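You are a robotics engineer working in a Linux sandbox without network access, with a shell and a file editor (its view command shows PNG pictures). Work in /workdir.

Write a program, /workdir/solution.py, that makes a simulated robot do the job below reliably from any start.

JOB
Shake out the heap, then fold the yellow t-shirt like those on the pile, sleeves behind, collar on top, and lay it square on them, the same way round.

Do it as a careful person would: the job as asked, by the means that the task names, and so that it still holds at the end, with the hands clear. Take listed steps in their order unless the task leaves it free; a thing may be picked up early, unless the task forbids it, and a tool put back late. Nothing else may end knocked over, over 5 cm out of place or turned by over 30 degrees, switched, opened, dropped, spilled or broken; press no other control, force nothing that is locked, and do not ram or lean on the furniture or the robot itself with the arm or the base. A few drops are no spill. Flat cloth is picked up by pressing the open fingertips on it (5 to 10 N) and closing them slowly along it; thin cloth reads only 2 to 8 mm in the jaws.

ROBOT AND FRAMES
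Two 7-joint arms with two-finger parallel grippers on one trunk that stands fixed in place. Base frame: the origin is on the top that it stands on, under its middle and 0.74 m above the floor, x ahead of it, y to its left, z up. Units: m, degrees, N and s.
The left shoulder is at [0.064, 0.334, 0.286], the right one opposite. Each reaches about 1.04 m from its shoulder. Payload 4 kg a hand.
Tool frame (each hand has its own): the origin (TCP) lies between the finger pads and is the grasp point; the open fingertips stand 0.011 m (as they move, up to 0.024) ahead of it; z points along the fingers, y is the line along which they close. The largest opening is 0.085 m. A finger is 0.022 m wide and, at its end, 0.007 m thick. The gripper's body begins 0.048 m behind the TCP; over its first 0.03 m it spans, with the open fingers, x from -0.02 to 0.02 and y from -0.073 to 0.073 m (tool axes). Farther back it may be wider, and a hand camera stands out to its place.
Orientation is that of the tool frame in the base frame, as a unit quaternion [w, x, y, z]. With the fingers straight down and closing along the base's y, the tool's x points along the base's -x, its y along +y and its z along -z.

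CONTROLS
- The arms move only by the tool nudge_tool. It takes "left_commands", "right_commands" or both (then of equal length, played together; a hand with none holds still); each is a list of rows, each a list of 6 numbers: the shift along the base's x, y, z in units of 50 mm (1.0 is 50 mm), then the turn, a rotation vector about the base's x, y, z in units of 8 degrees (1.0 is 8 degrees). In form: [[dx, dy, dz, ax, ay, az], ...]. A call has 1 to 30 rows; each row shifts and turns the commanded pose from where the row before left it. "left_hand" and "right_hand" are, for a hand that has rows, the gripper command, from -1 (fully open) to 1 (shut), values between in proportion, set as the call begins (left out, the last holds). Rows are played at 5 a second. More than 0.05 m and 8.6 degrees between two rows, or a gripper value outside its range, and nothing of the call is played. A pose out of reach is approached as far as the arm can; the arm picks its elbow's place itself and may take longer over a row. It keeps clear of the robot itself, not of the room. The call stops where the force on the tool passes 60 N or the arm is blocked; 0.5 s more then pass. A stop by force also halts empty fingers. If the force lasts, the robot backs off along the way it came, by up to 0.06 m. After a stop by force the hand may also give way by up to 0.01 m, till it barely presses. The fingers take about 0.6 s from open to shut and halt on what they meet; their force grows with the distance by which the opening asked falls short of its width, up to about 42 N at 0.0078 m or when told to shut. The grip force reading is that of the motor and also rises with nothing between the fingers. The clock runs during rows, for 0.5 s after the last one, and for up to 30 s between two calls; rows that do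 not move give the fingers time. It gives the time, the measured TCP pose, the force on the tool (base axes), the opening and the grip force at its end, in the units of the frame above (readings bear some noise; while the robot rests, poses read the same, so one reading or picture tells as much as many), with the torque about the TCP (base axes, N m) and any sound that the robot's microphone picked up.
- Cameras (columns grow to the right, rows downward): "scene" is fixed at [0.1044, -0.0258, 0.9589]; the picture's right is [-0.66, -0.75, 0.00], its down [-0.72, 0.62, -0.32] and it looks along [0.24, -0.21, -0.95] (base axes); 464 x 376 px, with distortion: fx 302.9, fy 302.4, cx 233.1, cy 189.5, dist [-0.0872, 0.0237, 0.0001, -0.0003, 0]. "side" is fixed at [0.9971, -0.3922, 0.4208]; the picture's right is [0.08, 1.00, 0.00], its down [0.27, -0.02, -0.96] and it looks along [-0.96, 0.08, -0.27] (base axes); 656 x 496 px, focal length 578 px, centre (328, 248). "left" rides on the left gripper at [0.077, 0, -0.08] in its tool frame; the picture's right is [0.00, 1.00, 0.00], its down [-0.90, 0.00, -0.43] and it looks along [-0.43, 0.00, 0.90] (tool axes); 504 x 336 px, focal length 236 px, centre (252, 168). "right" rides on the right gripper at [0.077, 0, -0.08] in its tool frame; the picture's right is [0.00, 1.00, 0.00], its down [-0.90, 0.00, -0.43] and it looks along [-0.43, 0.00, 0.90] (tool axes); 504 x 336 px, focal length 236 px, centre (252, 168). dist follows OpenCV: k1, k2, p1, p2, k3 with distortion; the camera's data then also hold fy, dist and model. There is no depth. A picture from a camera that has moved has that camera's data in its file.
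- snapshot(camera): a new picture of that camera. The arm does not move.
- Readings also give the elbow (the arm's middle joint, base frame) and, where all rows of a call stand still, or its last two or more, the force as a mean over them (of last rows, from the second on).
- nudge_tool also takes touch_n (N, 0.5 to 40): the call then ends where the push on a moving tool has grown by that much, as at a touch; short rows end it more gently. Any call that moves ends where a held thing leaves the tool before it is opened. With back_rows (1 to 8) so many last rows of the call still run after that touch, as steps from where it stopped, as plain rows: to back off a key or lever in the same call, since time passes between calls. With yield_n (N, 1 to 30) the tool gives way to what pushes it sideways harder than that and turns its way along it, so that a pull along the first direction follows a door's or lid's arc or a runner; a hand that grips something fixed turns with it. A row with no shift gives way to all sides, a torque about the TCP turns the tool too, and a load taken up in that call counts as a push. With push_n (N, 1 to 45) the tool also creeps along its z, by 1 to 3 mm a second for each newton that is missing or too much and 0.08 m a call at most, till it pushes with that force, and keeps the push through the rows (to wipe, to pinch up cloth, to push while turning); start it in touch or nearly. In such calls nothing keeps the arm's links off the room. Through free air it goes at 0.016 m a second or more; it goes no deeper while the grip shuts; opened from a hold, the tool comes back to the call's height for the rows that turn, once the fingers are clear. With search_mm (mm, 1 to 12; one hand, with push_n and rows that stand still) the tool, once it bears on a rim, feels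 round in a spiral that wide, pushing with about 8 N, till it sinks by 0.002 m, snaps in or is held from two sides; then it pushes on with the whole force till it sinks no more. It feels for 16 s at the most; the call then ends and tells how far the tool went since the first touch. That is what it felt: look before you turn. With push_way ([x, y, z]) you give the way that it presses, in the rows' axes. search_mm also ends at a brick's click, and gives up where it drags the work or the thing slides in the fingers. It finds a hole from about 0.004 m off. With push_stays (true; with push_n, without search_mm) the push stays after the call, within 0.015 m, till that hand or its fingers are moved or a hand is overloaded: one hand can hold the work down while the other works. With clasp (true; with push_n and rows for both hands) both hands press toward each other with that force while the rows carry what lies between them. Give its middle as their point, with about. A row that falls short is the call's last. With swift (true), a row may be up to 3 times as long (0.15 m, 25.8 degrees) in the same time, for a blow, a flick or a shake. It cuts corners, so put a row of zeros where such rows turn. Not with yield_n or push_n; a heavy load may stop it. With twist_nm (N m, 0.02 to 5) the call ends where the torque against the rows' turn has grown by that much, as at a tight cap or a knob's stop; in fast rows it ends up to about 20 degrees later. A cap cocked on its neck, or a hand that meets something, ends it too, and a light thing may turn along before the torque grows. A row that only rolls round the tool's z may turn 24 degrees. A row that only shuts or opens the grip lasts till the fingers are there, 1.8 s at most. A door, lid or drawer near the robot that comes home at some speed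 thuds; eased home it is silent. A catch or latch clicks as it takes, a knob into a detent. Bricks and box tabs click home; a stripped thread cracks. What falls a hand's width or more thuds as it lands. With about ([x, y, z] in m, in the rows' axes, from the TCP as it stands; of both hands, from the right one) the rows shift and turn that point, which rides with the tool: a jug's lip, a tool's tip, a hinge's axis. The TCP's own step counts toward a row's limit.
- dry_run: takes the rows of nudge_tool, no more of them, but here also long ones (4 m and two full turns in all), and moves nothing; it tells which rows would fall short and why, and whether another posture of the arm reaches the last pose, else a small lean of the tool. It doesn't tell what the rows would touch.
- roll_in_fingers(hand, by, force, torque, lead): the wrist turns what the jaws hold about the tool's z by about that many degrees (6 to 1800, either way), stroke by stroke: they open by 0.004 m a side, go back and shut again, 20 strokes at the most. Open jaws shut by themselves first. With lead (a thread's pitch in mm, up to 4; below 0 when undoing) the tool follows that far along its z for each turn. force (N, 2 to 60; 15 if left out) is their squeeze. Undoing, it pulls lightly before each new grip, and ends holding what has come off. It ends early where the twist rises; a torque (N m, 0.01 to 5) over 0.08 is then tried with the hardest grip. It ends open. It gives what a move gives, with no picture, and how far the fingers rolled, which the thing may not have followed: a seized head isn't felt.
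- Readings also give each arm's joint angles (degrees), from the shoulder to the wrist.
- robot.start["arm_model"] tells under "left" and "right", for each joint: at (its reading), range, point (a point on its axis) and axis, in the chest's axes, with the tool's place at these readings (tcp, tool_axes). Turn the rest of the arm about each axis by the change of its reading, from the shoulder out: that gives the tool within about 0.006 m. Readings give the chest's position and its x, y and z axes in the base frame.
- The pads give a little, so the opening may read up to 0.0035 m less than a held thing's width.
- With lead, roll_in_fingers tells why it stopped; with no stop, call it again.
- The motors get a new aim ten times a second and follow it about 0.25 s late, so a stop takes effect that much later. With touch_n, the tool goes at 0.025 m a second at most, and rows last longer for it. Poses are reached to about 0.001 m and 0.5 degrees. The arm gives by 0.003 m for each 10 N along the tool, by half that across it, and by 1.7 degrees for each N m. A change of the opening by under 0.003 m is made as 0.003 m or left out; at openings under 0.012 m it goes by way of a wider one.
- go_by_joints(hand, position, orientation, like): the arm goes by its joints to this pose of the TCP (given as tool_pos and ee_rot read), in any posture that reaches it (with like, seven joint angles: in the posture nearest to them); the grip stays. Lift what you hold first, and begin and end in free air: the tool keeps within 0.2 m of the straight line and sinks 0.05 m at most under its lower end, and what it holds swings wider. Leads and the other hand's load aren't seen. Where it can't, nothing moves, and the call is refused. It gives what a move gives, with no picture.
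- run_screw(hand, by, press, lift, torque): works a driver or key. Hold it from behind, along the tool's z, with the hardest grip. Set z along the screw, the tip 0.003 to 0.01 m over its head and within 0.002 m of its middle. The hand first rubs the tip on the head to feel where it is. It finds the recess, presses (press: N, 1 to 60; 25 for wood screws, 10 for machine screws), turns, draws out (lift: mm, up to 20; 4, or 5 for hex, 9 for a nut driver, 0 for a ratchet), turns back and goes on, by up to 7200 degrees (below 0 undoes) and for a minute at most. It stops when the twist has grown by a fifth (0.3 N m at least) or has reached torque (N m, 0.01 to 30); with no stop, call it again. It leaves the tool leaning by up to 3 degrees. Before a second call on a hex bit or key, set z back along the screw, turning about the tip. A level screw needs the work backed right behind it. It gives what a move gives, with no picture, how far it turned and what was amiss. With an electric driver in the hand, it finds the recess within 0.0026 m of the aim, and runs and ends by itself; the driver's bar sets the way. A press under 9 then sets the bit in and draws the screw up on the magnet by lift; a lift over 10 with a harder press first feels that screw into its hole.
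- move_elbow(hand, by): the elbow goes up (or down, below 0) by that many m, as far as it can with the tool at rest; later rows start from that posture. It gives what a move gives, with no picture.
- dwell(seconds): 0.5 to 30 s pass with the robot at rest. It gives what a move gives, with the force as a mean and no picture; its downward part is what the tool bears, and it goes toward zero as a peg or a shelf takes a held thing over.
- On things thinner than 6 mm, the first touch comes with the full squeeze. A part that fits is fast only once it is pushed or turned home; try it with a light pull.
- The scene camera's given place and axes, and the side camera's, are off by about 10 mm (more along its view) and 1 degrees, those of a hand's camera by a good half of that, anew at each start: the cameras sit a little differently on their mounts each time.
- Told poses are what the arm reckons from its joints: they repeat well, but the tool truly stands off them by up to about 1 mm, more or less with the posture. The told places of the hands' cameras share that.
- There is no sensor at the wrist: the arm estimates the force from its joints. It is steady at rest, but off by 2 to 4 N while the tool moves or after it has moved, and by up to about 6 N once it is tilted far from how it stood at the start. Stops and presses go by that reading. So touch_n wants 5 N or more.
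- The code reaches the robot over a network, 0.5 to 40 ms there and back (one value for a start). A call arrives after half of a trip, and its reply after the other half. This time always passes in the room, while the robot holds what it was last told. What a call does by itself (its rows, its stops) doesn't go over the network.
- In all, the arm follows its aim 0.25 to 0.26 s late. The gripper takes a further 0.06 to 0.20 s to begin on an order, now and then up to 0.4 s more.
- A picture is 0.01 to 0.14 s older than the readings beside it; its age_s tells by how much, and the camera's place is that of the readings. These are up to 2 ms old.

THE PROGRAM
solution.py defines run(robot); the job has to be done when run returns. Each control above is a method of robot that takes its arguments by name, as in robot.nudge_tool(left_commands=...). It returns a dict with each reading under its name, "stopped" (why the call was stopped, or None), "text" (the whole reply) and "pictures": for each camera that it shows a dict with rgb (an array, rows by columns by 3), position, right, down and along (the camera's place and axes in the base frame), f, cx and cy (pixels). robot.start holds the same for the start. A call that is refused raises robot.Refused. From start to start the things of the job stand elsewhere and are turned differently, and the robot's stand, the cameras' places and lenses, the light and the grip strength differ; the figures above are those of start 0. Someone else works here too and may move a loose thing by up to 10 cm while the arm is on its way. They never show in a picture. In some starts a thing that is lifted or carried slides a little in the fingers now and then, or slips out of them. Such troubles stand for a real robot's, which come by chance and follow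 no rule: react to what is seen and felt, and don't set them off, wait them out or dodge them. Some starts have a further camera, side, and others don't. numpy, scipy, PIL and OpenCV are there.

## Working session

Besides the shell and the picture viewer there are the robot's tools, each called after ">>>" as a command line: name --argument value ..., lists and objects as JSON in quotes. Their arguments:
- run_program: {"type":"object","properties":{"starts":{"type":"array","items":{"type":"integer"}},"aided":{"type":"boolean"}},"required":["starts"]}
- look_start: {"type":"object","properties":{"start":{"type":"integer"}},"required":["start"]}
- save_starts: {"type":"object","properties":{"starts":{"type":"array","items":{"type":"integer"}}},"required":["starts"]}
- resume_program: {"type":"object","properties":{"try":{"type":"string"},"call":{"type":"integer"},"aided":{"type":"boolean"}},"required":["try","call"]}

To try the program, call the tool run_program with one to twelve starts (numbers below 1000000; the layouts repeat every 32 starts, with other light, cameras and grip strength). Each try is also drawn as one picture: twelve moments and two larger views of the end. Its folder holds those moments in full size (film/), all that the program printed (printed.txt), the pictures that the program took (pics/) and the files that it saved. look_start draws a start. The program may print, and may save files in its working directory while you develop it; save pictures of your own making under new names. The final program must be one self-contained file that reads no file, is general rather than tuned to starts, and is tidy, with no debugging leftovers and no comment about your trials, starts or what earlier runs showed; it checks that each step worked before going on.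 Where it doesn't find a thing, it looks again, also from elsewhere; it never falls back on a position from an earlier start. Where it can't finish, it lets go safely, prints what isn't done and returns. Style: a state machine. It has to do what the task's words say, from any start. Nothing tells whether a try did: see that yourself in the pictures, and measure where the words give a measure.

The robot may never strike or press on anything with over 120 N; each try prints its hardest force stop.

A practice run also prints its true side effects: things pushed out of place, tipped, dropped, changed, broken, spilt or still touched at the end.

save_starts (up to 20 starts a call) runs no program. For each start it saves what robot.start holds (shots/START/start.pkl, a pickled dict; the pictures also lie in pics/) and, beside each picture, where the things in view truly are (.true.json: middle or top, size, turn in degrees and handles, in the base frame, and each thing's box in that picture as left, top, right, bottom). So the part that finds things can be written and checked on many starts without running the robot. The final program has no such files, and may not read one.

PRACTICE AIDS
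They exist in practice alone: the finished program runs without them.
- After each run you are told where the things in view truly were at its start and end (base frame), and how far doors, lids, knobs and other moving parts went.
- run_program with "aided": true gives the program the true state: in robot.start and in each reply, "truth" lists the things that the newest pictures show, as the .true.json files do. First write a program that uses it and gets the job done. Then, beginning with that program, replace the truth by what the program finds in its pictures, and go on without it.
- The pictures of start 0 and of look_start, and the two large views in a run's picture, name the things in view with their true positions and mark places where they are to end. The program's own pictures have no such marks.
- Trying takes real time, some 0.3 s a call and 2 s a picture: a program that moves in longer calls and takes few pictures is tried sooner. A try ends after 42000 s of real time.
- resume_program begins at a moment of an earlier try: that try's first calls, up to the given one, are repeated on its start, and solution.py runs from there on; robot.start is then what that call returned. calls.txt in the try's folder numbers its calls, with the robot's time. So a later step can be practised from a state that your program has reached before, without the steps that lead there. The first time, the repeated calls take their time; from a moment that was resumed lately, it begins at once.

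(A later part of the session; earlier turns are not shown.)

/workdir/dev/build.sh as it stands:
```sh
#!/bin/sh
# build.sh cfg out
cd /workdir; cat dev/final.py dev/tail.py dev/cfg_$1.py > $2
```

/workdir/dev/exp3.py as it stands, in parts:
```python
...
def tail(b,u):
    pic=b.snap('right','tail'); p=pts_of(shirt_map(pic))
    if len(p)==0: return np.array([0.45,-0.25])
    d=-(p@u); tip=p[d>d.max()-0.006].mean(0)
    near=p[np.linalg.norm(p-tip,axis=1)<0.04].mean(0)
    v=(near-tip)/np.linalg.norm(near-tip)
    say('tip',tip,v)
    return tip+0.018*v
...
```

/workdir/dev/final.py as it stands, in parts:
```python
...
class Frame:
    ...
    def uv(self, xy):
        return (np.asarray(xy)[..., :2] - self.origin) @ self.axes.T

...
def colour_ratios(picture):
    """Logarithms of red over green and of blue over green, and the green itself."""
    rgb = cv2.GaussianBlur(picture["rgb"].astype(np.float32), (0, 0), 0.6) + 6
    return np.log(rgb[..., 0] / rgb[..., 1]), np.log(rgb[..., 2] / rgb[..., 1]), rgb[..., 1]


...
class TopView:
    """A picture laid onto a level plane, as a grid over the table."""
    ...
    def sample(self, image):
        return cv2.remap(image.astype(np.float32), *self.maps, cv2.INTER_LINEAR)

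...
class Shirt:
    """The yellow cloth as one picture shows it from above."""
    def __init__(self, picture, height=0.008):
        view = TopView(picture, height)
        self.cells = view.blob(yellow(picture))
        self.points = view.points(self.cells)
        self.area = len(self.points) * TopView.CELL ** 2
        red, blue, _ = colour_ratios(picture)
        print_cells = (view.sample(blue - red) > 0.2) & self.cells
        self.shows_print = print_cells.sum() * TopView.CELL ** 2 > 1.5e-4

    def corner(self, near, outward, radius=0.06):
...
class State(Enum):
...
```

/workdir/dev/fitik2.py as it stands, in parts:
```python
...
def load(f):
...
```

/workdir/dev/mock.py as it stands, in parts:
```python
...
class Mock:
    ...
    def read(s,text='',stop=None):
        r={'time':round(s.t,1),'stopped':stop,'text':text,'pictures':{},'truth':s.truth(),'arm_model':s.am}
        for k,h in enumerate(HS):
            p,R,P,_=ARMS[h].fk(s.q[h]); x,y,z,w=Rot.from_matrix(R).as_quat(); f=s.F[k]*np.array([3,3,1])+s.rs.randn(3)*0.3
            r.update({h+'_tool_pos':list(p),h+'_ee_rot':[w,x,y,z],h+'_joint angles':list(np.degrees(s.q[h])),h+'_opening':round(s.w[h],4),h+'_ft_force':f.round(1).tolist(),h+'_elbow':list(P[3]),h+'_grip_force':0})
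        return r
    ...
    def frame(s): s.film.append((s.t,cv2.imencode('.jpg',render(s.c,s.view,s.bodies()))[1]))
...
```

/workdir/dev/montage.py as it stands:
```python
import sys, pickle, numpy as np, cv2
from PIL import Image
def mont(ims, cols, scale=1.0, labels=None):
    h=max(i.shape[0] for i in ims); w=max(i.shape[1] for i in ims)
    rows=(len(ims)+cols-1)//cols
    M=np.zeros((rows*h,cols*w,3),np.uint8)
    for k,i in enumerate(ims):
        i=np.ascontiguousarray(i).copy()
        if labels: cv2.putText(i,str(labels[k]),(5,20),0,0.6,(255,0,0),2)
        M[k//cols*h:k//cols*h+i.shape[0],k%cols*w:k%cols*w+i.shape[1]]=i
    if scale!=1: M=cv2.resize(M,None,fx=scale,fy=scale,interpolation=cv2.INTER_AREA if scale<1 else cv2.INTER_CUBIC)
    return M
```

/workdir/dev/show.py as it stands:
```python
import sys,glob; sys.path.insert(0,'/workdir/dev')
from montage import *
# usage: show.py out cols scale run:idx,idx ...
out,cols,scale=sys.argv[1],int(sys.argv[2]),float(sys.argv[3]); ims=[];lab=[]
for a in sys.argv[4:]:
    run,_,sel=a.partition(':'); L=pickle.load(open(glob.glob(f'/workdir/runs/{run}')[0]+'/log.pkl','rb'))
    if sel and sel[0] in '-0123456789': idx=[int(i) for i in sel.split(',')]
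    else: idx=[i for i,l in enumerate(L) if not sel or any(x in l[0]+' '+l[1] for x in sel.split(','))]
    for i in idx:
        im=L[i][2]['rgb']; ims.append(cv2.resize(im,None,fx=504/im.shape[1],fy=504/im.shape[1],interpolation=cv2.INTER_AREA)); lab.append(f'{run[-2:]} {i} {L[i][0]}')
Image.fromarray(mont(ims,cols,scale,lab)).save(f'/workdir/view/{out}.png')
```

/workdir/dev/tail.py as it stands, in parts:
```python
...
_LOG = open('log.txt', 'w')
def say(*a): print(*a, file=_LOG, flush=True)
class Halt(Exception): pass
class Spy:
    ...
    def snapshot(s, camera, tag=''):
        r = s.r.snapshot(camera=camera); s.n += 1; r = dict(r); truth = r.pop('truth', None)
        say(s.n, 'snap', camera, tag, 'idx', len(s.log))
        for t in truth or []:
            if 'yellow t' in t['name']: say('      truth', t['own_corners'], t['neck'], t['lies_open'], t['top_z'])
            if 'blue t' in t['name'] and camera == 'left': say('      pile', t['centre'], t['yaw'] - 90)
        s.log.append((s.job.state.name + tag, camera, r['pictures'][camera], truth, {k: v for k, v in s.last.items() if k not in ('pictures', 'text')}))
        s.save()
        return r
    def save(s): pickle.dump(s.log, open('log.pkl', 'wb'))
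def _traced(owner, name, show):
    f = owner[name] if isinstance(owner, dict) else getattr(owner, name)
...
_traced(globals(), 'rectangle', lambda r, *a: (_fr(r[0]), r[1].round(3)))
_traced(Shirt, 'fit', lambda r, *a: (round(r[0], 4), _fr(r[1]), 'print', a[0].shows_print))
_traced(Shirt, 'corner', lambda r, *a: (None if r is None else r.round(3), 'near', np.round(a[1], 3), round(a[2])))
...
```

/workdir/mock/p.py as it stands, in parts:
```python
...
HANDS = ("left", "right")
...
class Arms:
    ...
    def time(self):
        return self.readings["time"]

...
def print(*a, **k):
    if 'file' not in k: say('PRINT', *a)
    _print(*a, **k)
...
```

```bash
cd /workdir; sed -n 520,1100p dev/final.py
```

```text
        except Setback as setback:
            print(f"{self.state.name}: {setback}.")
            if self.state is State.RECOVER:
                self.arms.wait(2)
            self.state = State.RECOVER

    # ---- looking

    def clear_of_table(self, hand):
        place = self.arms.pose(hand)
        return at_height(place, max(place[2], 0.18))

    def pile_view(self):
        if self.pile is None:
            return self.PILE_VIEW
        x, y = self.pile.frame.origin
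        return pose(max(x - 0.02, 0.3), y, *self.PILE_VIEW[2:])

    def step_back(self, view=TABLE_VIEW):
        """Open hands: the right one looks down on the table, the left one on the pile."""
        self.arms.move({"left": [self.clear_of_table("left"), self.pile_view()],
                        "right": [self.clear_of_table("right"), view]}, dict.fromkeys(HANDS, OPEN))
        self.arms.unwind(HANDS)

    def see_shirt(self, height=0.008):
        """Look for the shirt with the right hand, from other places too if need be."""
        start = self.arms.pose("right")
        for shift in (None, (0.1, 0, 0.05), (0, -0.15, 0.05), (0.05, 0.12, 0.1)):
            if shift:
                self.arms.move({"right": [start + pose(*shift)]})
            self.shirt = Shirt(self.arms.look("right"), height)
            if self.shirt.area > 0.01:
                return self.shirt
        raise GiveUp("it is nowhere to be seen on the table")

    def see_pile(self):
        """Look for the pile with the left hand, from other places too if need be."""
        start = self.arms.pose("left")
        for shift in (None, (0, 0, 0.12), (0.05, 0.15, 0.1), (0.1, -0.08, 0.1)):
            if shift:
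                self.arms.move({"left": [start + pose(*shift)]})
            pile = Pile.find(self.arms.look("left"))
            if pile:
                self.pile = pile
                return pile
        raise GiveUp("the pile is nowhere to be seen")

    # ---- shaking out

    def survey(self):
        self.step_back()
        self.see_shirt(0.05 if self.heaped else 0.015)
        if self.pile is None:
            self.see_pile()
        return State.PICK_UP

    def pick_up(self):
        arms = self.arms
        arms.move({"right": [level("right", 0.52, -0.33, 0.3)]})
        if self.heaped:
            self.heaped = False
            self.grasp_heap()
        else:
            self.pinch_anywhere()
        arms.expect_hold("left")
        self.holder, self.grabs = "left", 0
        arms.move({"left": [at_height(arms.pose("left"), 0.3), level("left", HANG_X, 0, 0.64)]})
        arms.shake(["left"], 0.13, times=3)
        return State.REGRASP

    def grasp_heap(self):
        """Close the left hand on the top folds of the heap, wherever it lies by then."""
        arms, middle = self.arms, self.shirt.points.mean(axis=0)
        for _ in range(3):
            arms.move({"left": [pose(*middle, 0.26, -90)]})
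            heap = Shirt(arms.look("left"), 0.06)
            if heap.area < 0.005:
                raise Setback("the heap is no longer where it was seen")
            seen, middle = middle, heap.points.mean(axis=0)
            if np.linalg.norm(middle - seen) < 0.03:
                break
        arms.move({"left": [pose(*middle, 0.15, -90), pose(*middle, 0.05, -90)]}, step=0.05)
        arms.grip(["left"], 0)

    def pinch_anywhere(self):
        """Pinch the shirt with the left hand near an end of it, however high it lies there."""
        points = self.shirt.points
        handy = points[(points[:, 0] > 0.18) & (points[:, 0] < TABLE_FRONT - 0.02) & (points[:, 1] > -0.3)
                       & (np.linalg.norm(points - SHOULDER["left"][:2], axis=1) > 0.2)]
        if len(handy) == 0:
            handy = points
        middle = handy.mean(axis=0)
        end = handy[np.argmax(np.linalg.norm(handy - middle, axis=1))]
        outward = heading_of(end - middle)
        place = pinch_pose("left", end - 0.025 * unit(outward), outward)
        self.arms.hover({"left": place}, 0.05, height=0.08)
        self.arms.move({"left": [raised(place, -0.005)]}, step=0.01, turn=8, touch_n=6)
        self.arms.grip(["left"], 0, push_n=7)

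    def regrasp(self):
        arms, holder, seeker = self.arms, self.holder, OTHER[self.holder]
        tail = self.find_tail()
        length = arms.pose(holder)[2] - tail[2]
        grab = level(seeker, *tail, lean=100)
        grab[:3] += 0.019 * finger_axis(grab)
        before = grab + pose(0, 0.1 * SIGN[seeker], -0.03)
        arms.move({seeker: [before, raised(grab, -0.03), raised(grab, 0.026)]}, step=0.05)
        arms.grip([seeker], 0)
        if not arms.holds(seeker):
            arms.move({seeker: [before]}, {seeker: OPEN})
            return State.REGRASP
        self.grabs += 1
        # The hands part and come to one height, so that the cloth hangs free between them.
        apart = min(length, 0.5) / 4
        middle = (arms.pose(holder)[2] + tail[2]) / 2
        paths = {holder: [level(holder, HANG_X, apart * SIGN[holder], middle + apart)],
                 seeker: [level(seeker, HANG_X, apart * SIGN[seeker], middle - apart)]}
        if self.grabs >= 3 and length > 0.48:
            self.span = length - 0.035
            self.spread(paths, {hand: -90 * SIGN[hand] for hand in HANDS})
            return State.LAY_OUT
        for hand in HANDS:
            paths[hand].append(level(hand, HANG_X, 1.2 * apart * SIGN[hand], 0.6))
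        arms.move(paths)
        arms.expect_hold(seeker)
        arms.move({holder: [arms.pose(holder), arms.pose(holder) + pose(0, 0.07 * SIGN[holder], -0.03)],
                   seeker: [arms.pose(seeker), raised(arms.pose(seeker), 0.08)]}, {holder: OPEN})
        self.holder = seeker
        return State.REGRASP

    def find_tail(self):
        """Hang the shirt up and find its lowest point from three views of the free hand."""
        arms, holder, seeker = self.arms, self.holder, OTHER[self.holder]
        top, eye, stand_off = (0.8 if self.grabs else 0.64), 0.25, 0.16 * SIGN[seeker]

        def view(x):
            return level(seeker, HANG_X + x, stand_off, eye, lean=98)

        for _ in range(5):
            arms.move({holder: [level(holder, HANG_X, 0, top)], seeker: [view(0.1)]}, {seeker: OPEN})
            arms.wait(0.6)
            arms.expect_hold(holder)
            pictures = [arms.look(seeker)]
            cloth = hanging_cloth(pictures, 0)
            middle = cloth[np.abs(cloth[:, 1]) < 0.003]
            if len(middle) < 30:
                eye, top = min(eye + 0.06, 0.4), max(top - 0.06, 0.55)
                continue
            too_low = eye - 0.035 - middle[:, 2].min()
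            if too_low > 0:
                eye, top = max(eye - 0.03, 0.19), min(top + 0.05, 0.85)
                continue
            if too_low < -0.13:
                eye = middle[:, 2].min() - 0.03
                continue
            for x in (-0.1, 0):
                arms.move({seeker: [view(x)]})
                pictures.append(arms.look(seeker))
            cloth = hanging_cloth(pictures, 0)
            if len(cloth) > 100:
                return lowest_tail(cloth)
        raise Setback("the lowest point of the hanging shirt was not found")

    # ---- spreading

    def over_front(self, x, z, lean, yaws):
        """Poses of both hands that hold the shirt spread across the table."""
        right = min(-0.15 - self.span / 2, -0.345) if self.span < 0.47 else -0.345
        return {hand: pose(x, right + self.span * (hand == "left"), z, yaws[hand], lean, -20 * SIGN[hand])
                for hand in HANDS}

    def spread(self, paths, yaws):
        """Go on from some paths to hold the shirt just taut, above the table's front."""
        ends = self.over_front(0.54, 0.47, 20, yaws)
        self.arms.move({hand: paths[hand] + [ends[hand]] for hand in HANDS})
        self.arms.expect_hold(*HANDS)
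        self.ease_span(6)

    def ease_span(self, limit):
        """Hold the shirt less wide from now on if it pulls harder than a limit."""
        tension = self.arms.tension()
        if tension > limit:
            self.span -= min((tension - limit / 2) / CLOTH_STIFFNESS, 0.03)

    def lay_out(self):
        arms = self.arms
        yaws = {hand: arms.pose(hand)[3] for hand in HANDS}
        arms.shake(HANDS, 0.09)
        way = [self.over_front(*point, yaws) for point in
               [(0.63, 0.41, 25), (0.62, 0.27, 15), (0.5, 0.17, 5), (0.36, 0.11, -5), (0.215, 0.06, -22)]]
        way[-1]["right"][2] = 0.03
        arms.move({hand: [places[hand] for places in way] for hand in HANDS}, step=0.07)
        arms.expect_hold(*HANDS)
        line = Frame((arms.pose("left")[:2] + arms.pose("right")[:2]) / 2, 0)
        arms.grip(["right"], 0.03)
        arms.move({"right": [arms.pose("right") + pose(0.02, -0.03, 0.05), self.clear_of_table("right"),
                             self.TABLE_VIEW]}, {"right": OPEN})
        arms.unwind(["right"])
        shirt = self.see_shirt()
        outlines = {"both": BY_TIPS, "right": BY_HEM_CORNER_AND_TIP, "left": BY_HEM_CORNER_AND_TIP * [-1, 1]}
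        fits = {tip: shirt.fit(outline, line) for tip, outline in outlines.items()}
        tip = min(fits, key=lambda key: fits[key][0])
        misfit, frame = fits[tip]
        if misfit > 0.016:
            raise Setback("the laid shirt shows no known outline")
        if tip == "both":
            self.face_up = self.face_up and not shirt.shows_print
            self.targets = {hand: (frame.xy((HEM[0] * SIGN[hand], TIP[1])), frame.heading + 45 * SIGN[hand])
                            for hand in HANDS}
            return State.TAKE_HEM
        self.face_up = shirt.shows_print
        self.targets = {OTHER[tip]: (frame.xy(outlines[tip][3]), frame.heading - 28 * SIGN[tip])}
        if tip == "right":
            self.targets["right"] = (frame.xy(outlines[tip][-1] + (0.02, 0.03)), frame.heading - 90)
        return State.TAKE_TIPS

    def release_left(self):
        if self.arms.holds("left"):
            self.arms.grip(["left"], 0.03)

    def take_corners(self, place_for, via, slack=None):
        """Pinch the target corners, after a second look at each from just above it."""
        def places():
            return {hand: place_for(hand, self.on_table(point - 0.013 * unit(outward)), outward)
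                    for hand, (point, outward) in self.targets.items()}

        self.aim(dict.fromkeys(self.targets, self.shirt), 0.07)
        self.arms.hover(places(), 0.038, via, height=0.08)
        self.aim({hand: Shirt(self.arms.look(hand), 0.005) for hand in self.targets}, 0.035)
        self.arms.pinch(places(), slack)

    def aim(self, shirts, radius):
        for hand, (point, outward) in self.targets.items():
            corner = shirts[hand].corner(point, outward, radius)
            if corner is None:
                raise Setback("a corner is not where it should be")
            self.targets[hand] = corner, outward

    @staticmethod
    def on_table(point):
        return np.array([min(point[0], TABLE_FRONT - 0.018), max(point[1], TABLE_RIGHT + 0.018)])

    def take_tips(self):
        arms = self.arms
        if "left" in self.targets:
            self.release_left()
        self.take_corners(pinch_pose, {hand: [self.clear_of_table(hand)] for hand in self.targets})
        arms.expect_hold(*HANDS)
        here = {hand: arms.pose(hand) for hand in HANDS}
        self.span = np.clip(np.linalg.norm(here["left"][:2] - here["right"][:2]), 0.4, 0.46)
        self.spread({hand: [raised(here[hand], 0.12)] for hand in HANDS}, {hand: here[hand][3] for hand in HANDS})
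        return State.LAY_OUT

    def take_hem(self):
        arms = self.arms
        self.release_left()
        across = self.targets["left"][0] - self.targets["right"][0]
        hem = Frame((0, 0), nearest_angle(heading_of(across) - 90, 0))
        self.take_corners(lambda hand, point, _: pose(*point, 0, hem.heading - 45 * SIGN[hand]),
                          {hand: [self.clear_of_table(hand)] for hand in HANDS},
                          {hand: -0.012 * SIGN[hand] * hem.axes[0] for hand in HANDS})
        arms.expect_hold(*HANDS)
        left, right = arms.pose("left")[:2], arms.pose("right")[:2]
        if not 0.25 < np.linalg.norm(left - right) < 0.34:
            raise Setback("the corners taken are not those of the hem")
        hem, self.span = Frame((left + right) / 2, hem.heading), 2 * HEM[0] - 0.044
        up = self.by_hem(hem, [(-0.02, 0.18, 70, 10, 0)])
        aloft = self.by_hem(Frame((0.5, -0.14), self.DRAPE_HEADING), [(0, 0.5, 90, 35, 0)])
        if abs(hem.heading) > 45:
            turning = self.by_hem(Frame((0.42, -0.08), hem.heading / 2), [(0, 0.42, 90, 15, 0)])
            up = {hand: up[hand] + turning[hand] for hand in HANDS}
        arms.move({hand: up[hand] + aloft[hand] for hand in HANDS}, step=0.08)
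        arms.shake(HANDS, 0.07)
        self.ease_span(4)
        return State.TURN_OVER if self.face_up else State.DRAPE

    def by_hem(self, frame, way):
        """Paths of the hands that hold the hem: rows of v, z, inward yaw, lean and extra width."""
        return {hand: [frame.pose(SIGN[hand] * (self.span / 2 + wider), v, z, -yaw * SIGN[hand], 0, lean)
                       for v, z, yaw, lean, wider in way] for hand in HANDS}

    def turn_over(self):
        arms = self.arms
        frame = Frame((0.36, -0.11), 75)
        turning = self.by_hem(Frame((0.43, -0.02), 40), [(0, 0.48, 90, 30, 0)])
        laying = self.by_hem(frame, [(0.25, 0.4, 85, 35, 0), (0.26, 0.29, 85, 20, 0), (0.18, 0.14, 95, 0, 0),
                                     (0.09, 0.06, 105, -15, 0), (0.035, 0.02, 110, -25, -0.003)])
        arms.move({hand: turning[hand] + laying[hand] for hand in HANDS}, step=0.07)
        arms.expect_hold(*HANDS)
        arms.let_go(self.by_hem(frame, [(0.025, 0.024, 110, -27, 0.008), (0, 0.02, 110, -27, 0.024),
                                        (0, 0.1, 110, -27, 0.024)]))
        self.step_back()
        self.see_shirt()
        hem = frame.shifted(0, 0, 180)
        self.targets = {hand: (hem.xy((HEM[0] * SIGN[hand], 0)), hem.heading + 45 * SIGN[hand]) for hand in HANDS}
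        self.face_up = False
        return State.TAKE_HEM

    def drape(self):
        arms = self.arms
        frame = Frame((0.125, np.clip(self.pile.corners[:, 1].min() - 0.205, -0.12, -0.095)), self.DRAPE_HEADING)
        arms.move(self.by_hem(frame, [(0.52, 0.48, 90, 35, 0), (0.51, 0.28, 90, 15, 0), (0.38, 0.16, 100, 0, 0),
                                      (0.2, 0.08, 120, -15, 0), (0.1, 0.045, 135, -25, 0),
                                      (0.035, 0.018, 135, -33, -0.003)]), step=0.07)
        arms.expect_hold(*HANDS)
        arms.let_go(self.by_hem(frame, [(0.025, 0.024, 135, -33, 0.008), (0.005, 0.02, 135, -36, 0.026),
                                        (0.005, 0.1, 135, -36, 0.026)]))
        self.step_back()
        self.see_pile()
        shirt = self.see_shirt()
        body = shirt.body_frame(frame.heading)
        widths = [np.ptp(shirt.span(body, v)) for v in np.arange(0.04, 0.25, 0.03)]
        if min(widths) < 0.32 or max(widths) > 0.38:
            raise Setback("the shirt does not lie flat")
        cuffs = {hand: self.cuff(body, SIGN[hand]) for hand in HANDS}
        if not shirt.shows_print and min(u for u, _ in cuffs.values()) > 0.205:
            return State.FOLD_LEFT
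        self.face_up = shirt.shows_print
        self.targets = {hand: (body.xy((u * SIGN[hand], v)), body.heading + 75 * SIGN[hand])
                        for hand, (u, v) in cuffs.items()}
        return State.TAKE_TIPS

    # ---- folding

    def cuff(self, body, sign):
        """How far out (u) a sleeve reaches, at the place (v) where it is best pinched."""
        uv = body.uv(self.shirt.points[self.shirt.points[:, 0] < TABLE_FRONT + 0.01]) * [sign, 1]
        uv = uv[uv[:, 1] > ARMPIT[1]]
        if len(uv) == 0:
            raise Setback("the shirt is shorter than it should be")
        v = uv[np.argmax(uv @ [0.97, 0.24]), 1] - 0.022
        return (self.shirt.span(body, v) * sign).max(), v

    def fold_left(self):
        self.fold_side(1)
        return State.FOLD_RIGHT

    def fold_right(self):
        self.fold_side(-1)
        return State.FOLD_HALF

    def fold_side(self, sign):
        """Fold one side in: the left hand takes its hem corner and the right hand its cuff."""
        arms, shirt = self.arms, self.shirt
        body = shirt.body_frame(self.DRAPE_HEADING)
        stations = np.arange(0.04, 0.25, 0.01)
        half_width = np.polyfit(stations, [np.ptp(shirt.span(body, v)) / 2 for v in stations], 1)
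        strip = self.pile.size[0] - 0.006
        flap = HEM[0] - strip / 2
        holds = {"left": ((shirt.span(body, 0.035) * sign).max(), 0.028), "right": self.cuff(body, sign)}
        # Leans along the shirt, at the start and at the end, that keep the two arms apart.
        leans = {"left": (-15, -15), "right": (0, 0)} if sign > 0 else {"left": (-27, -12), "right": (0, -12)}
        starts, folds, strokes = {}, {}, {}
        for hand, (edge, v) in holds.items():
            half = np.polyval(half_width, v)
            # The second flap makes up for half of what the first one left too wide or too narrow.
            crease = half - (flap if sign > 0 else (flap + 2 * half - strip) / 2)
            start, end = edge - 0.004, 2 * crease - edge + 0.015
            arch = min(0.04, 0.02 + 0.15 * (start - end))
            way = [(start, 0, 0), (start - 0.008, 0.7 * arch, 0), (start - 0.03, arch, 7), (end + 0.02, arch, 35),
                   (end, 0.018, 35), (end - 0.012, 0.026, 35), (end - 0.03, 0.032, 35), (end - 0.03, 0.12, 35)]
            path = [body.pose(sign * u, v, z, 0, sign * lean, np.interp(lean, (0, 35), leans[hand]))
                    for u, z, lean in way]
            starts[hand], folds[hand], strokes[hand] = path[0], path[1:5], path[5:]
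        arms.hover(starts, 0.036, {"left": [body.pose(0.2, 0.1, 0.22, 0, 0, -15)],
                                   "right": [body.pose(0.15 * sign, 0.37, 0.3)]})
        arms.pinch(starts)
        arms.expect_hold(*HANDS)
        arms.move(folds, step=0.04, turn=8)
        arms.let_go(strokes)
        self.step_back()
        shirt = self.see_shirt()
        body = shirt.body_frame(body.heading)
        reach = max((shirt.span(body, v) * sign).max() for v in np.arange(0.02, 0.39, 0.02))
        if reach > (strip if sign < 0 else strip + flap) / 2 + 0.025:
            raise Setback("the side has not stayed folded in")

    def fold_half(self):
        arms, shirt = self.arms, self.shirt
        body = shirt.body_frame(self.DRAPE_HEADING)
        right_edge, left_edge = shirt.span(body, 0.025)
        body = body.shifted((left_edge + right_edge) / 2, 0)
        half = (left_edge - right_edge) / 2 - 0.024
        start = leaned_into_reach("right", body.pose(-half, 0.006, 0, -90, -12), body.heading + 90)
        lean = body.axes[0] @ start[4:]

        def paths(frame, way):
            return {hand: [frame.pose(SIGN[hand] * (half + wider), v, z, -90, lean_u, lean_v)
                           for v, z, lean_u, lean_v, wider in way] for hand in HANDS}

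        above, down = (paths(body, [row]) for row in [(0.12, 0.25, lean, 0, 0), (0.006, 0, lean, 0, 0)])
        starts = {hand: down[hand][0] for hand in HANDS}
        arms.hover(starts, 0.04, above)
        arms.pinch(starts)
        arms.expect_hold(*HANDS)
        # Lifting the hem straight up draws the collar in from over the table's edge.
        arms.move(paths(body, [(0.012, 0.05, lean, 0, 0.002), (0.02, 0.165, lean, 0, 0.004),
                               (0.06, 0.165, lean, 0, 0.004), (0.24, 0.135, 0, 0, 0.004)]), step=0.045, turn=8)
        arms.expect_hold(*HANDS)
        collar = self.collar_frame(body)
        arms.move(paths(collar, [(-0.08, 0.09, 0, -5, 0.004), (-0.033, 0.035, 0, -15, 0.004)]), step=0.045, turn=8)
        arms.let_go(paths(collar, [(-0.021, 0.04, 0, -15, 0.004), (0.004, 0.04, 0, -10, 0.004),
                                   (0.004, 0.13, 0, 0, 0.004)]))
        self.step_back(self.PACKET_VIEW)
        self.see_shirt(0.012)
        return State.STACK

    def collar_frame(self, body):
        """The frame at the middle of the strip's far end, as the hands see it on their way."""
        uv = np.vstack([body.uv(Shirt(self.arms.look(hand), 0.006).points) for hand in HANDS])
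        uv = uv[(uv[:, 1] > 0.3) & (np.abs(uv[:, 0]) < 0.15)]
        if len(uv) < 1000:
            raise Setback("the collar is not where it should be")
        far = np.percentile(uv[:, 1], 99.7)
        shoulders = uv[np.abs(uv[:, 1] - far + 0.05) < 0.015, 0]
        return body.shifted(np.percentile(shoulders, [0.5, 99.5]).mean(), far)

    # ---- stacking

    def stack(self):
        arms, pile = self.arms, self.see_pile()
        packet, size = rectangle(self.shirt.points, self.DRAPE_HEADING)
        if np.abs(size - pile.size).max() > 0.04:
            raise Setback("the packet has not the size of those on the pile")
        self.targets = {hand: (packet.xy((SIGN[hand] * size[0] / 2, size[1] / 2 - 0.018)),
                               packet.heading + 45 * SIGN[hand]) for hand in HANDS}
        self.aim(dict.fromkeys(HANDS, self.shirt), 0.04)
        starts = {hand: pose(*(point - 0.02 * unit(outward)), 0.003, packet.heading + 90 + 45 * SIGN[hand],
                             *(-6 * unit(outward))) for hand, (point, outward) in self.targets.items()}
        arms.hover(starts, 0.052, {hand: [raised(starts[hand], 0.22)] for hand in HANDS})
        arms.pinch(starts, {hand: -0.012 * SIGN[hand] * packet.axes[0] for hand in HANDS})
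        arms.expect_hold(*HANDS)
        left, right = (packet.uv(arms.pose(hand)) for hand in HANDS)
        grip, half = packet.shifted(*(left + right) / 2), (left[0] - right[0]) / 2

        def paths(way):
            """Rows of frame, v, z, the turn that follows the cloth's flip, leans and extra width."""
            return {hand: [leaned_into_reach(hand, frame.pose(sign * (half + wider), v, z, 90 + sign * flip,
                                                              -sign * lean_out, lean_v), frame.heading)
                           for frame, v, z, flip, lean_out, lean_v, wider in way] for hand, sign in SIGN.items()}

        top = pile.frame.shifted(0, -pile.size[1] / 2)
        hold = 0.038
        arms.move(paths([(grip, -0.01, 0.05, 35, 12, 0, 0), (grip, -0.06, 0.17, 15, 22, 0, 0),
                         (grip, -0.08, 0.31, 0, 25, 0, 0)]), step=0.045, turn=8)
        arms.expect_hold(*HANDS)
        arms.move(paths([(top, 0.26, 0.31, 0, 25, 0, 0), (top, 0.26, 0.25, 0, 25, 0, 0)]), step=0.06)
        arms.expect_hold(*HANDS)
        arms.move(paths([(top, 0.22, 0.22, -5, 25, 0, 0), (top, 0.14, 0.15, -20, 25, -5, 0),
                         (top, 0.07, 0.09, -40, 28, -10, 0), (top, hold, 0.066, -50, 30, -10, 0)]),
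                  step=0.035, turn=8)
        arms.let_go(paths([(top, hold - 0.008, 0.07, -50, 30, -10, 0.012),
                           (top, hold - 0.025, 0.072, -50, 30, -10, 0.04),
                           (top, hold - 0.015, 0.16, -50, 30, -10, 0.045)]), 0.03)
        return State.INSPECT

    def inspect(self):
        self.step_back()
        pile = self.pile
        shirt = Shirt(self.arms.look("left"), PILE_TOP + 0.008)
        if shirt.area < 0.02:
            raise Setback("the shirt is not on the pile")
        edges = np.percentile(pile.frame.uv(shirt.points), [0.2, 99.8], axis=0)
        if np.abs(edges - [-pile.size / 2, pile.size / 2]).max() > 0.025 or not shirt.shows_print:
            raise Setback("the shirt does not lie square on the pile")
        return State.DONE

    # ---- setbacks

    def recover(self):
        arms = self.arms
        holding = [hand for hand in HANDS if arms.holds(hand)]
        if not holding:
            return State.SURVEY
        self.holder, self.grabs = holding[0], 1
        free = OTHER[self.holder]
        arms.move({hand: [self.clear_of_table(hand)] for hand in HANDS}, {free: OPEN})
        arms.move({self.holder: [level(self.holder, HANG_X, 0.1 * SIGN[self.holder], 0.6, lean=60)],
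                   free: [level(free, 0.5, 0.3 * SIGN[free], 0.35, lean=60)]})
        arms.raise_elbows(HANDS)
        return State.REGRASP

    def put_down(self):
        """Lower whatever is held onto the table, let go of it and lift the hands clear."""
        arms = self.arms
        try:
            holding = [hand for hand in HANDS if arms.holds(hand)]
            if holding:
                arms.move({hand: [self.clear_of_table(hand)] for hand in HANDS})
                arms.move({hand: [pose(0.38, -0.13 + 0.12 * SIGN[hand], z) for z in (0.4, 0.1)] for hand in HANDS})
            arms.grip(HANDS, OPEN)
            self.step_back()
        except Setback as setback:
            print(f"While letting go: {setback}.")


def run(robot):
    Job(robot).run()
```

```bash
cd /workdir; cat > dev/tp.py <<'E'
import sys, pickle, numpy as np, glob
sys.path.insert(0,'dev')
import final as F
for run in ['009_start2','006_start0','006_start2','006_start3','006_start9','008_start2','007_start2']:
    try: log=pickle.load(open(f'runs/{run}/log.pkl','rb'))
    except Exception as e: print(run,e); continue
    print(run,len(log))
    for i,(tag,cam,pic,truth,rd) in enumerate(log):
        if cam in ('left','right'):
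            s=F.Shirt(pic)
            view=F.TopView(pic,0.008)
            red,blue,_=F.colour_ratios(pic)
            pc=(view.sample(blue-red)>0.2)&s.cells
            print('  ',i,tag,cam,np.round(pic['position'],2),'area %.3f'%s.area,'print %.1f cm2'%(pc.sum()*0.04))
E
python3 dev/tp.py 2>&1 | awk '$0 !~ /area 0.00/' | head -150
```

```text
009_start2 50
   2 hover left [0.45 0.07 0.16] area 0.032 print 0.0 cm2
   3 hover right [ 0.43 -0.37  0.16] area 0.030 print 0.0 cm2
   4 pinched left [0.45 0.06 0.1 ] area 0.015 print 0.0 cm2
   5 pinched right [ 0.43 -0.35  0.11] area 0.014 print 0.0 cm2
   8 draped left [0.28 0.08 0.08] area 0.018 print 0.0 cm2
   9 flat right [ 0.36 -0.12  0.59] area 0.167 print 0.0 cm2
   11 hover left [0.28 0.05 0.14] area 0.018 print 0.0 cm2
   12 hover right [0.61 0.08 0.16] area 0.029 print 0.0 cm2
   13 pinched left [0.28 0.05 0.08] area 0.013 print 0.0 cm2
   14 pinched right [0.61 0.08 0.11] area 0.012 print 0.0 cm2
   16 fold left [ 0.26 -0.08  0.08] area 0.030 print 0.0 cm2
   17 left right [ 0.36 -0.12  0.59] area 0.137 print 0.0 cm2
   19 hover right [ 0.55 -0.37  0.16] area 0.036 print 0.0 cm2
   20 pinched right [ 0.55 -0.37  0.11] area 0.016 print 0.0 cm2
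   22 sleeve right [ 0.36 -0.12  0.59] area 0.112 print 0.0 cm2
   24 hover right [ 0.26 -0.25  0.12] area 0.015 print 0.0 cm2
   25 pinched right [ 0.26 -0.25  0.07] area 0.018 print 0.0 cm2
   27 strip right [ 0.36 -0.12  0.59] area 0.108 print 0.0 cm2
   29 hover left [ 0.13 -0.08  0.19] area 0.030 print 0.0 cm2
   30 hover right [ 0.11 -0.24  0.19] area 0.026 print 0.0 cm2
   31 pinched left [ 0.13 -0.08  0.13] area 0.017 print 0.0 cm2
   32 pinched right [ 0.11 -0.25  0.13] area 0.011 print 0.0 cm2
   33 mid left [ 0.34 -0.12  0.22] area 0.045 print 0.0 cm2
   36 packet right [ 0.46 -0.11  0.45] area 0.060 print 0.0 cm2
   38 hover left [0.34 0.02 0.16] area 0.049 print 0.0 cm2
   39 hover right [ 0.33 -0.31  0.16] area 0.043 print 0.0 cm2
   40 pinched left [0.34 0.02 0.1 ] area 0.022 print 0.0 cm2
   41 pinched right [ 0.34 -0.31  0.1 ] area 0.022 print 0.0 cm2
   47 end left [0.37 0.29 0.45] area 0.077 print 53.8 cm2
006_start0 22
   0 heap right [ 0.55 -0.58  0.42] area 0.040 print 0.0 cm2
   2 hang right [ 0.55 -0.58  0.42] area 0.243 print 0.0 cm2
   3 tail right [ 0.55 -0.58  0.42] area 0.044 print 0.0 cm2
   4 tail right [ 0.55 -0.58  0.42] area 0.044 print 0.0 cm2
   6 hang right [ 0.55 -0.58  0.42] area 0.316 print 0.0 cm2
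   7 tail right [ 0.55 -0.58  0.42] area 0.056 print 0.0 cm2
   8 tail right [ 0.55 -0.58  0.42] area 0.058 print 0.0 cm2
   10 hang right [ 0.55 -0.58  0.42] area 0.155 print 0.0 cm2
   11 tail right [ 0.55 -0.58  0.42] area 0.037 print 0.0 cm2
   20 laid left [0.6  0.15 0.2 ] area 0.014 print 0.0 cm2
   21 laid right [ 0.6  -0.35  0.19] area 0.011 print 0.0 cm2
006_start2 21
   0 heap right [ 0.55 -0.58  0.42] area 0.041 print 0.0 cm2
   2 hang right [ 0.55 -0.58  0.42] area 0.375 print 0.0 cm2
   3 tail right [ 0.55 -0.58  0.42] area 0.053 print 0.0 cm2
   4 tail right [ 0.55 -0.58  0.42] area 0.053 print 0.0 cm2
   6 hang right [ 0.55 -0.58  0.42] area 0.265 print 0.0 cm2
   7 tail right [ 0.55 -0.58  0.42] area 0.040 print 0.0 cm2
   8 tail right [ 0.55 -0.58  0.42] area 0.045 print 0.0 cm2
   10 hang right [ 0.55 -0.58  0.42] area 0.367 print 0.0 cm2
   11 tail right [ 0.55 -0.58  0.42] area 0.045 print 0.0 cm2
   19 laid left [0.6  0.12 0.2 ] area 0.021 print 0.0 cm2
   20 laid right [ 0.6  -0.35  0.19] area 0.016 print 0.0 cm2
006_start3 24
   0 heap right [ 0.55 -0.58  0.42] area 0.047 print 0.0 cm2
   2 hang right [ 0.55 -0.58  0.42] area 0.280 print 0.0 cm2
   3 tail right [ 0.55 -0.58  0.42] area 0.027 print 0.0 cm2
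   4 tail right [ 0.55 -0.58  0.42] area 0.026 print 0.0 cm2
   6 hang right [ 0.55 -0.58  0.42] area 0.341 print 0.0 cm2
   7 tail right [ 0.55 -0.58  0.42] area 0.042 print 0.0 cm2
   8 tail right [ 0.55 -0.58  0.42] area 0.040 print 0.0 cm2
   10 hang right [ 0.55 -0.58  0.42] area 0.320 print 0.0 cm2
   11 tail right [ 0.55 -0.58  0.42] area 0.060 print 0.0 cm2
006_start9 20
   0 heap right [ 0.55 -0.58  0.42] area 0.045 print 0.0 cm2
   2 hang right [ 0.55 -0.58  0.42] area 0.328 print 0.0 cm2
   3 tail right [ 0.55 -0.58  0.42] area 0.046 print 0.0 cm2
   4 tail right [ 0.55 -0.58  0.42] area 0.045 print 0.0 cm2
   6 hang right [ 0.55 -0.58  0.42] area 0.388 print 0.0 cm2
   7 tail right [ 0.55 -0.58  0.42] area 0.064 print 0.0 cm2
   8 tail right [ 0.55 -0.58  0.42] area 0.049 print 0.0 cm2
   10 hang right [ 0.55 -0.58  0.42] area 0.157 print 0.0 cm2
   11 tail right [ 0.55 -0.58  0.42] area 0.044 print 0.0 cm2
   18 laid left [0.6 0.1 0.2] area 0.017 print 0.0 cm2
   19 laid right [ 0.6  -0.35  0.19] area 0.012 print 0.0 cm2
008_start2 18
   5 flat left [ 0.36 -0.06  0.46] area 0.156 print 0.0 cm2
   9 fold left [ 0.3  -0.07  0.09] area 0.021 print 0.0 cm2
   10 left left [ 0.36 -0.06  0.46] area 0.117 print 0.0 cm2
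   14 fold right [ 0.3  -0.15  0.07] area 0.016 print 0.0 cm2
   15 strip left [ 0.36 -0.06  0.46] area 0.074 print 0.0 cm2
007_start2 6
   4 draped left [0.28 0.08 0.08] area 0.038 print 0.0 cm2
   5 draped right [ 0.28 -0.41  0.08] area 0.028 print 0.0 cm2
```

```bash
cd /workdir; python3 dev/show.py a 3 1.0 009_start2:9,17,22,27,36,47; python3 - <<'E'
from PIL import Image
im=Image.open('/workdir/view/a.png'); print(im.size)
E
```

```text
(1512, 672)
```

View /workdir/view/a.png

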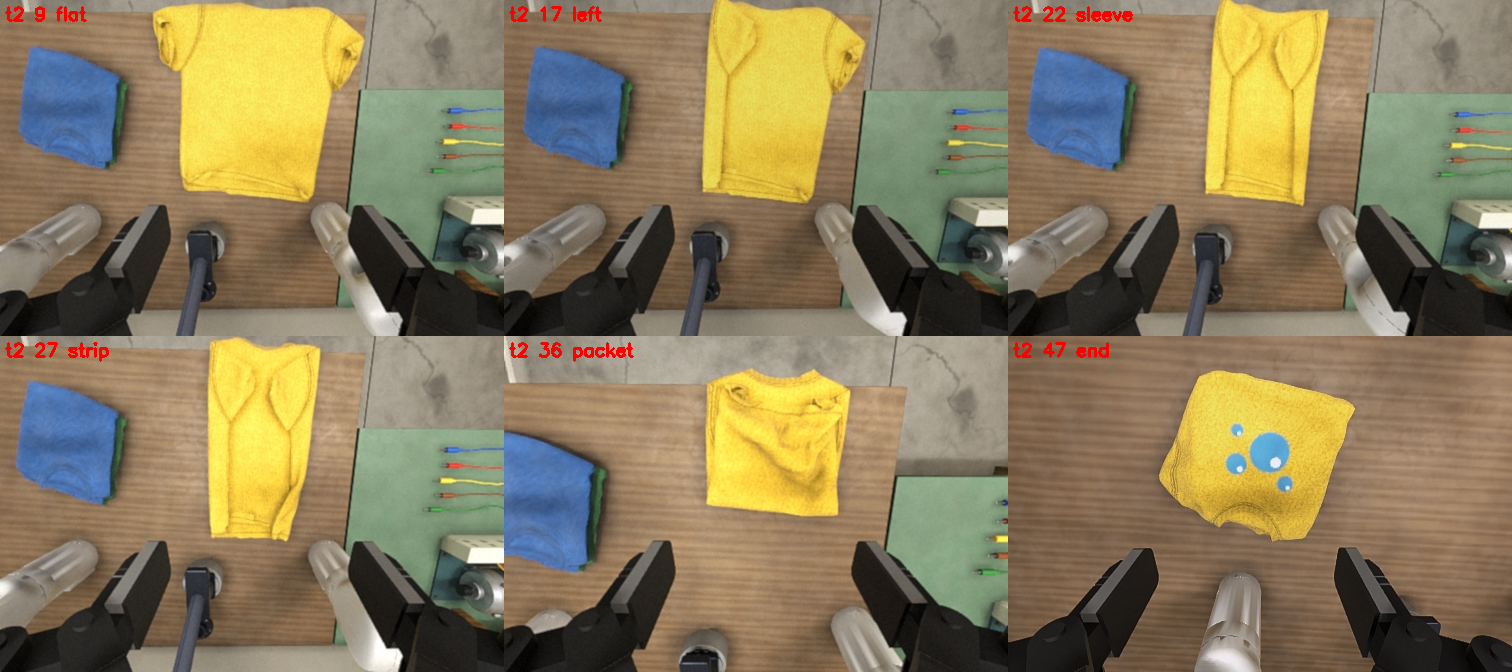

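```bash
cd /workdir; python3 - <<'E'
import re
s=open('dev/final.py').read()
s=s.replace('''        print_cells = (view.sample(blue - red) > 0.2) & self.cells
        self.shows_print = print_cells.sum() * TopView.CELL ** 2 > 1.5e-4
''','''        self.bluish = view.points((view.sample(blue - red) > 0.2) & self.cells)

    def shows_print(self, pile=None):
        """Whether the print on the chest shows; blue that a pile may show through a gap is left out."""
        points = self.bluish
        if pile:
            points = points[(np.abs(pile.frame.uv(points)) > pile.size / 2 + 0.03).any(axis=1)]
        return len(points) * TopView.CELL ** 2 > 1.5e-4
''')
s=s.replace('self.face_up and not shirt.shows_print','self.face_up and not shirt.shows_print(self.pile)')
s=s.replace('self.face_up = shirt.shows_print\n','self.face_up = shirt.shows_print(self.pile)\n')
s=s.replace('''        if not shirt.shows_print and min(u for u, _ in cuffs.values()) > 0.205:
            return State.FOLD_LEFT
        self.face_up = shirt.shows_print(self.pile)
''','''        self.face_up = shirt.shows_print(self.pile)
        if not self.face_up and min(u for u, _ in cuffs.values()) > 0.205:
            return State.FOLD_LEFT
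''')
s=s.replace('or not shirt.shows_print:','or not shirt.shows_print():')
open('dev/final.py','w').write(s)
t=open('dev/tail.py').read()
t=t.replace("a[0].shows_print)","len(a[0].bluish))")
t=t.replace('''        s.log.append((s.job.state.name + tag, camera, r['pictures'][camera], truth, {k: v for k, v in s.last.items() if k not in ('pictures', 'text')}))
        s.save()
''','''        pickle.dump((s.job.state.name + tag, camera, r['pictures'][camera], truth, {k: v for k, v in s.last.items() if k not in ('pictures', 'text')}), _PK); _PK.flush(); s.log.append(0)
''').replace("    def save(s): pickle.dump(s.log, open('log.pkl', 'wb'))\n","").replace("def say(*a)","_PK = open('log.pk', 'wb')\ndef say(*a)")
open('dev/tail.py','w').write(t)
E
grep -n "shows_print" dev/final.py; cat dev/show.py; cat dev/ort.py; grep -n "log.pkl" dev/*.py | grep -v "^dev/exp"; ls -la runs/009_start2 | head -20; df -h /workdir | tail -1
```

```text
212:    def shows_print(self, pile=None):
732:            self.face_up = self.face_up and not shirt.shows_print(self.pile)
736:        self.face_up = shirt.shows_print(self.pile)
841:        self.face_up = shirt.shows_print(self.pile)
989:        if np.abs(edges - [-pile.size / 2, pile.size / 2]).max() > 0.025 or not shirt.shows_print():
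import sys,glob; sys.path.insert(0,'/workdir/dev')
from montage import *
# usage: show.py out cols scale run:idx,idx ...
out,cols,scale=sys.argv[1],int(sys.argv[2]),float(sys.argv[3]); ims=[];lab=[]
for a in sys.argv[4:]:
    run,_,sel=a.partition(':'); L=pickle.load(open(glob.glob(f'/workdir/runs/{run}')[0]+'/log.pkl','rb'))
    if sel and sel[0] in '-0123456789': idx=[int(i) for i in sel.split(',')]
    else: idx=[i for i,l in enumerate(L) if not sel or any(x in l[0]+' '+l[1] for x in sel.split(','))]
    for i in idx:
        im=L[i][2]['rgb']; ims.append(cv2.resize(im,None,fx=504/im.shape[1],fy=504/im.shape[1],interpolation=cv2.INTER_AREA)); lab.append(f'{run[-2:]} {i} {L[i][0]}')
Image.fromarray(mont(ims,cols,scale,lab)).save(f'/workdir/view/{out}.png')
import sys,pickle,numpy as np,cv2
sys.path.insert(0,'/workdir/dev')
from montage import *
# ort.py cols ppm x0 x1 y0 y1 run:idx,...
cols,ppm=int(sys.argv[1]),float(sys.argv[2]); x0,x1,y0,y1=map(float,sys.argv[3:7]); ims=[];lab=[]
for a in sys.argv[7:]:
    run,_,sel=a.partition(':'); L=pickle.load(open(f'/workdir/runs/{run}/log.pkl','rb'))
    idx=[int(i) for i in sel.split(',')] if sel[0] in '-0123456789' else [i for i,l in enumerate(L) if l[1] in('left','right') and l[0] in sel.split(',')]
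    for i in idx:
        pic=L[i][2]; y,x=np.meshgrid(np.arange(y1,y0,-1/ppm),np.arange(x1,x0,-1/ppm))
        z=0.045 if L[i][0] in('end','pile') else 0.008
        d=np.stack([x,y,np.full_like(x,z)],-1)-pic['position']; w=np.maximum(d@pic['along'],1e-3)
        im=cv2.remap(pic['rgb'],(pic['cx']+pic['f']*(d@pic['right'])/w).astype(np.float32),(pic['cy']+pic['f']*(d@pic['down'])/w).astype(np.float32),cv2.INTER_CUBIC)
        px=lambda p:(int((y1-p[1])*ppm),int((x1-p[0])*ppm))
        for gx in np.arange(-0.2,0.8,0.05):
            for gy in np.arange(-0.7,0.7,0.05): cv2.circle(im,px((gx,gy)),2 if round(gx*20)%2==0 and round(gy*20)%2==0 else 1,(0,0,255),-1)
        for t in L[i][3] or []:
            if 'own_corners' in t:
                for p in t['own_corners']+[t['neck']]: cv2.circle(im,px(p),4,(255,0,0),1)
        ims.append(im); lab.append(f'{run[-3:]} {i} {L[i][0]}')
Image.fromarray(mont(ims,cols,1,lab)).save('/workdir/view/a.png')
dev/base.py:116:        pickle.dump(s.log,open('log.pkl','wb'))
dev/ort.py:7:    run,_,sel=a.partition(':'); L=pickle.load(open(f'/workdir/runs/{run}/log.pkl','rb'))
dev/show.py:6:    run,_,sel=a.partition(':'); L=pickle.load(open(glob.glob(f'/workdir/runs/{run}')[0]+'/log.pkl','rb'))
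dev/tp.py:5:    try: log=pickle.load(open(f'runs/{run}/log.pkl','rb'))
total 34592
drwxr-xr-x  4 agent agent     4096 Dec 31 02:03 .
drwxr-xr-x 29 agent agent     4096 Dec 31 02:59 ..
-rw-r--r--  1 agent agent     3328 Jan  1  1970 calls.txt
drwxr-xr-x  2 agent agent     4096 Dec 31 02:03 film
-rw-r--r--  1 agent agent  1342268 Jan  1  1970 film.png
-rw-r--r--  1 agent agent 34009185 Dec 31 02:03 log.pkl
-rw-r--r--  1 agent agent    25023 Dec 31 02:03 log.txt
drwxr-xr-x  2 agent agent     4096 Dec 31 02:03 pics
-rw-r--r--  1 agent agent        0 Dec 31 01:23 printed.txt
-rw-r--r--  1 agent agent    13963 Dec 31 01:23 solution.py
/dev/vda        252G  2.0G   80G   3% /
```

```bash
cd /workdir; cat >> dev/montage.py <<'E'
def loadlog(run):
    import os
    d = run if run.startswith('/') else f'/workdir/runs/{run}'
    if os.path.exists(d + '/log.pkl'): return pickle.load(open(d + '/log.pkl', 'rb'))
    f = open(d + '/log.pk', 'rb'); L = []
    while True:
        try: e = pickle.load(f)
        except Exception: break
        e[2]['rgb'] = cv2.imdecode(e[2]['rgb'], 1); L.append(e)
    return L
E
python3 - <<'E'
import re
for f,a,b in [('dev/show.py',"pickle.load(open(glob.glob(f'/workdir/runs/{run}')[0]+'/log.pkl','rb'))","loadlog(run)"),('dev/ort.py',"pickle.load(open(f'/workdir/runs/{run}/log.pkl','rb'))","loadlog(run)")]:
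    s=open(f).read(); assert a in s; open(f,'w').write(s.replace(a,b))
t=open('dev/tail.py').read()
t=t.replace("camera, r['pictures'][camera], truth,","camera, dict(r['pictures'][camera], rgb=cv2.imencode('.png' if camera in HANDS else '.jpg', r['pictures'][camera]['rgb'])[1]), truth,")
open('dev/tail.py','w').write(t)
E
cat > dev/cfg_real.py <<'E'
WATCH = lambda state, k: True
def HALT(job):
    real = _time.time() - job.arms.robot.t0
    return (job.state.name == 'RECOVER' and real > 3000) or real > 6600
def SETUP(job): pass
E
sh dev/build.sh mock mock/p.py; cd mock; time python3 ../dev/mock.py /workdir/mock/p.py 1 heap t1 2>&1 | tail -5; grep -E "STATE|PRINT|>" log.txt 2>/dev/null | head -60; ls | head -50
```

```text
TAKE_TIPS: a corner is not where it should be.
halted at RECOVER
t1 sim 55 real 144 x -0.096 0.213 (-.122 .122) y -0.640 -0.129 (.1075) z 0.001 0.022 neck [ 0.109 -0.542  0.001]
[]
h1_LAY_OUT.pkl
h1_PICK_UP.pkl
h1_RECOVER.pkl
h1_REGRASP.pkl
h1_SURVEY.pkl
h1_TAKE_TIPS.pkl
h2_DRAPE.pkl
h2_FOLD_HALF.pkl
h2_FOLD_LEFT.pkl
h2_FOLD_RIGHT.pkl
h2_INSPECT.pkl
h2_LAY_OUT.pkl
h2_PICK_UP.pkl
h2_RECOVER.pkl
h2_REGRASP.pkl
h2_STACK.pkl
h2_SURVEY.pkl
h2_TAKE_HEM.pkl
h2_TAKE_TIPS.pkl
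h3_DRAPE.pkl
h3_FOLD_HALF.pkl
h3_FOLD_LEFT.pkl
h3_FOLD_RIGHT.pkl
h3_INSPECT.pkl
h3_RECOVER.pkl
h3_STACK.pkl
h3_TAKE_HEM.pkl
m.pkl
m1.pkl
m2.pkl
m3.pkl
m4.pkl
m5.pkl
o1.txt
p.py
st1.pkl
st2.pkl
st3.pkl
st4.pkl
st5.pkl
st6.pkl
t1.pkl
real	2m35.092s
user	2m34.917s
sys	0m0.352s
```

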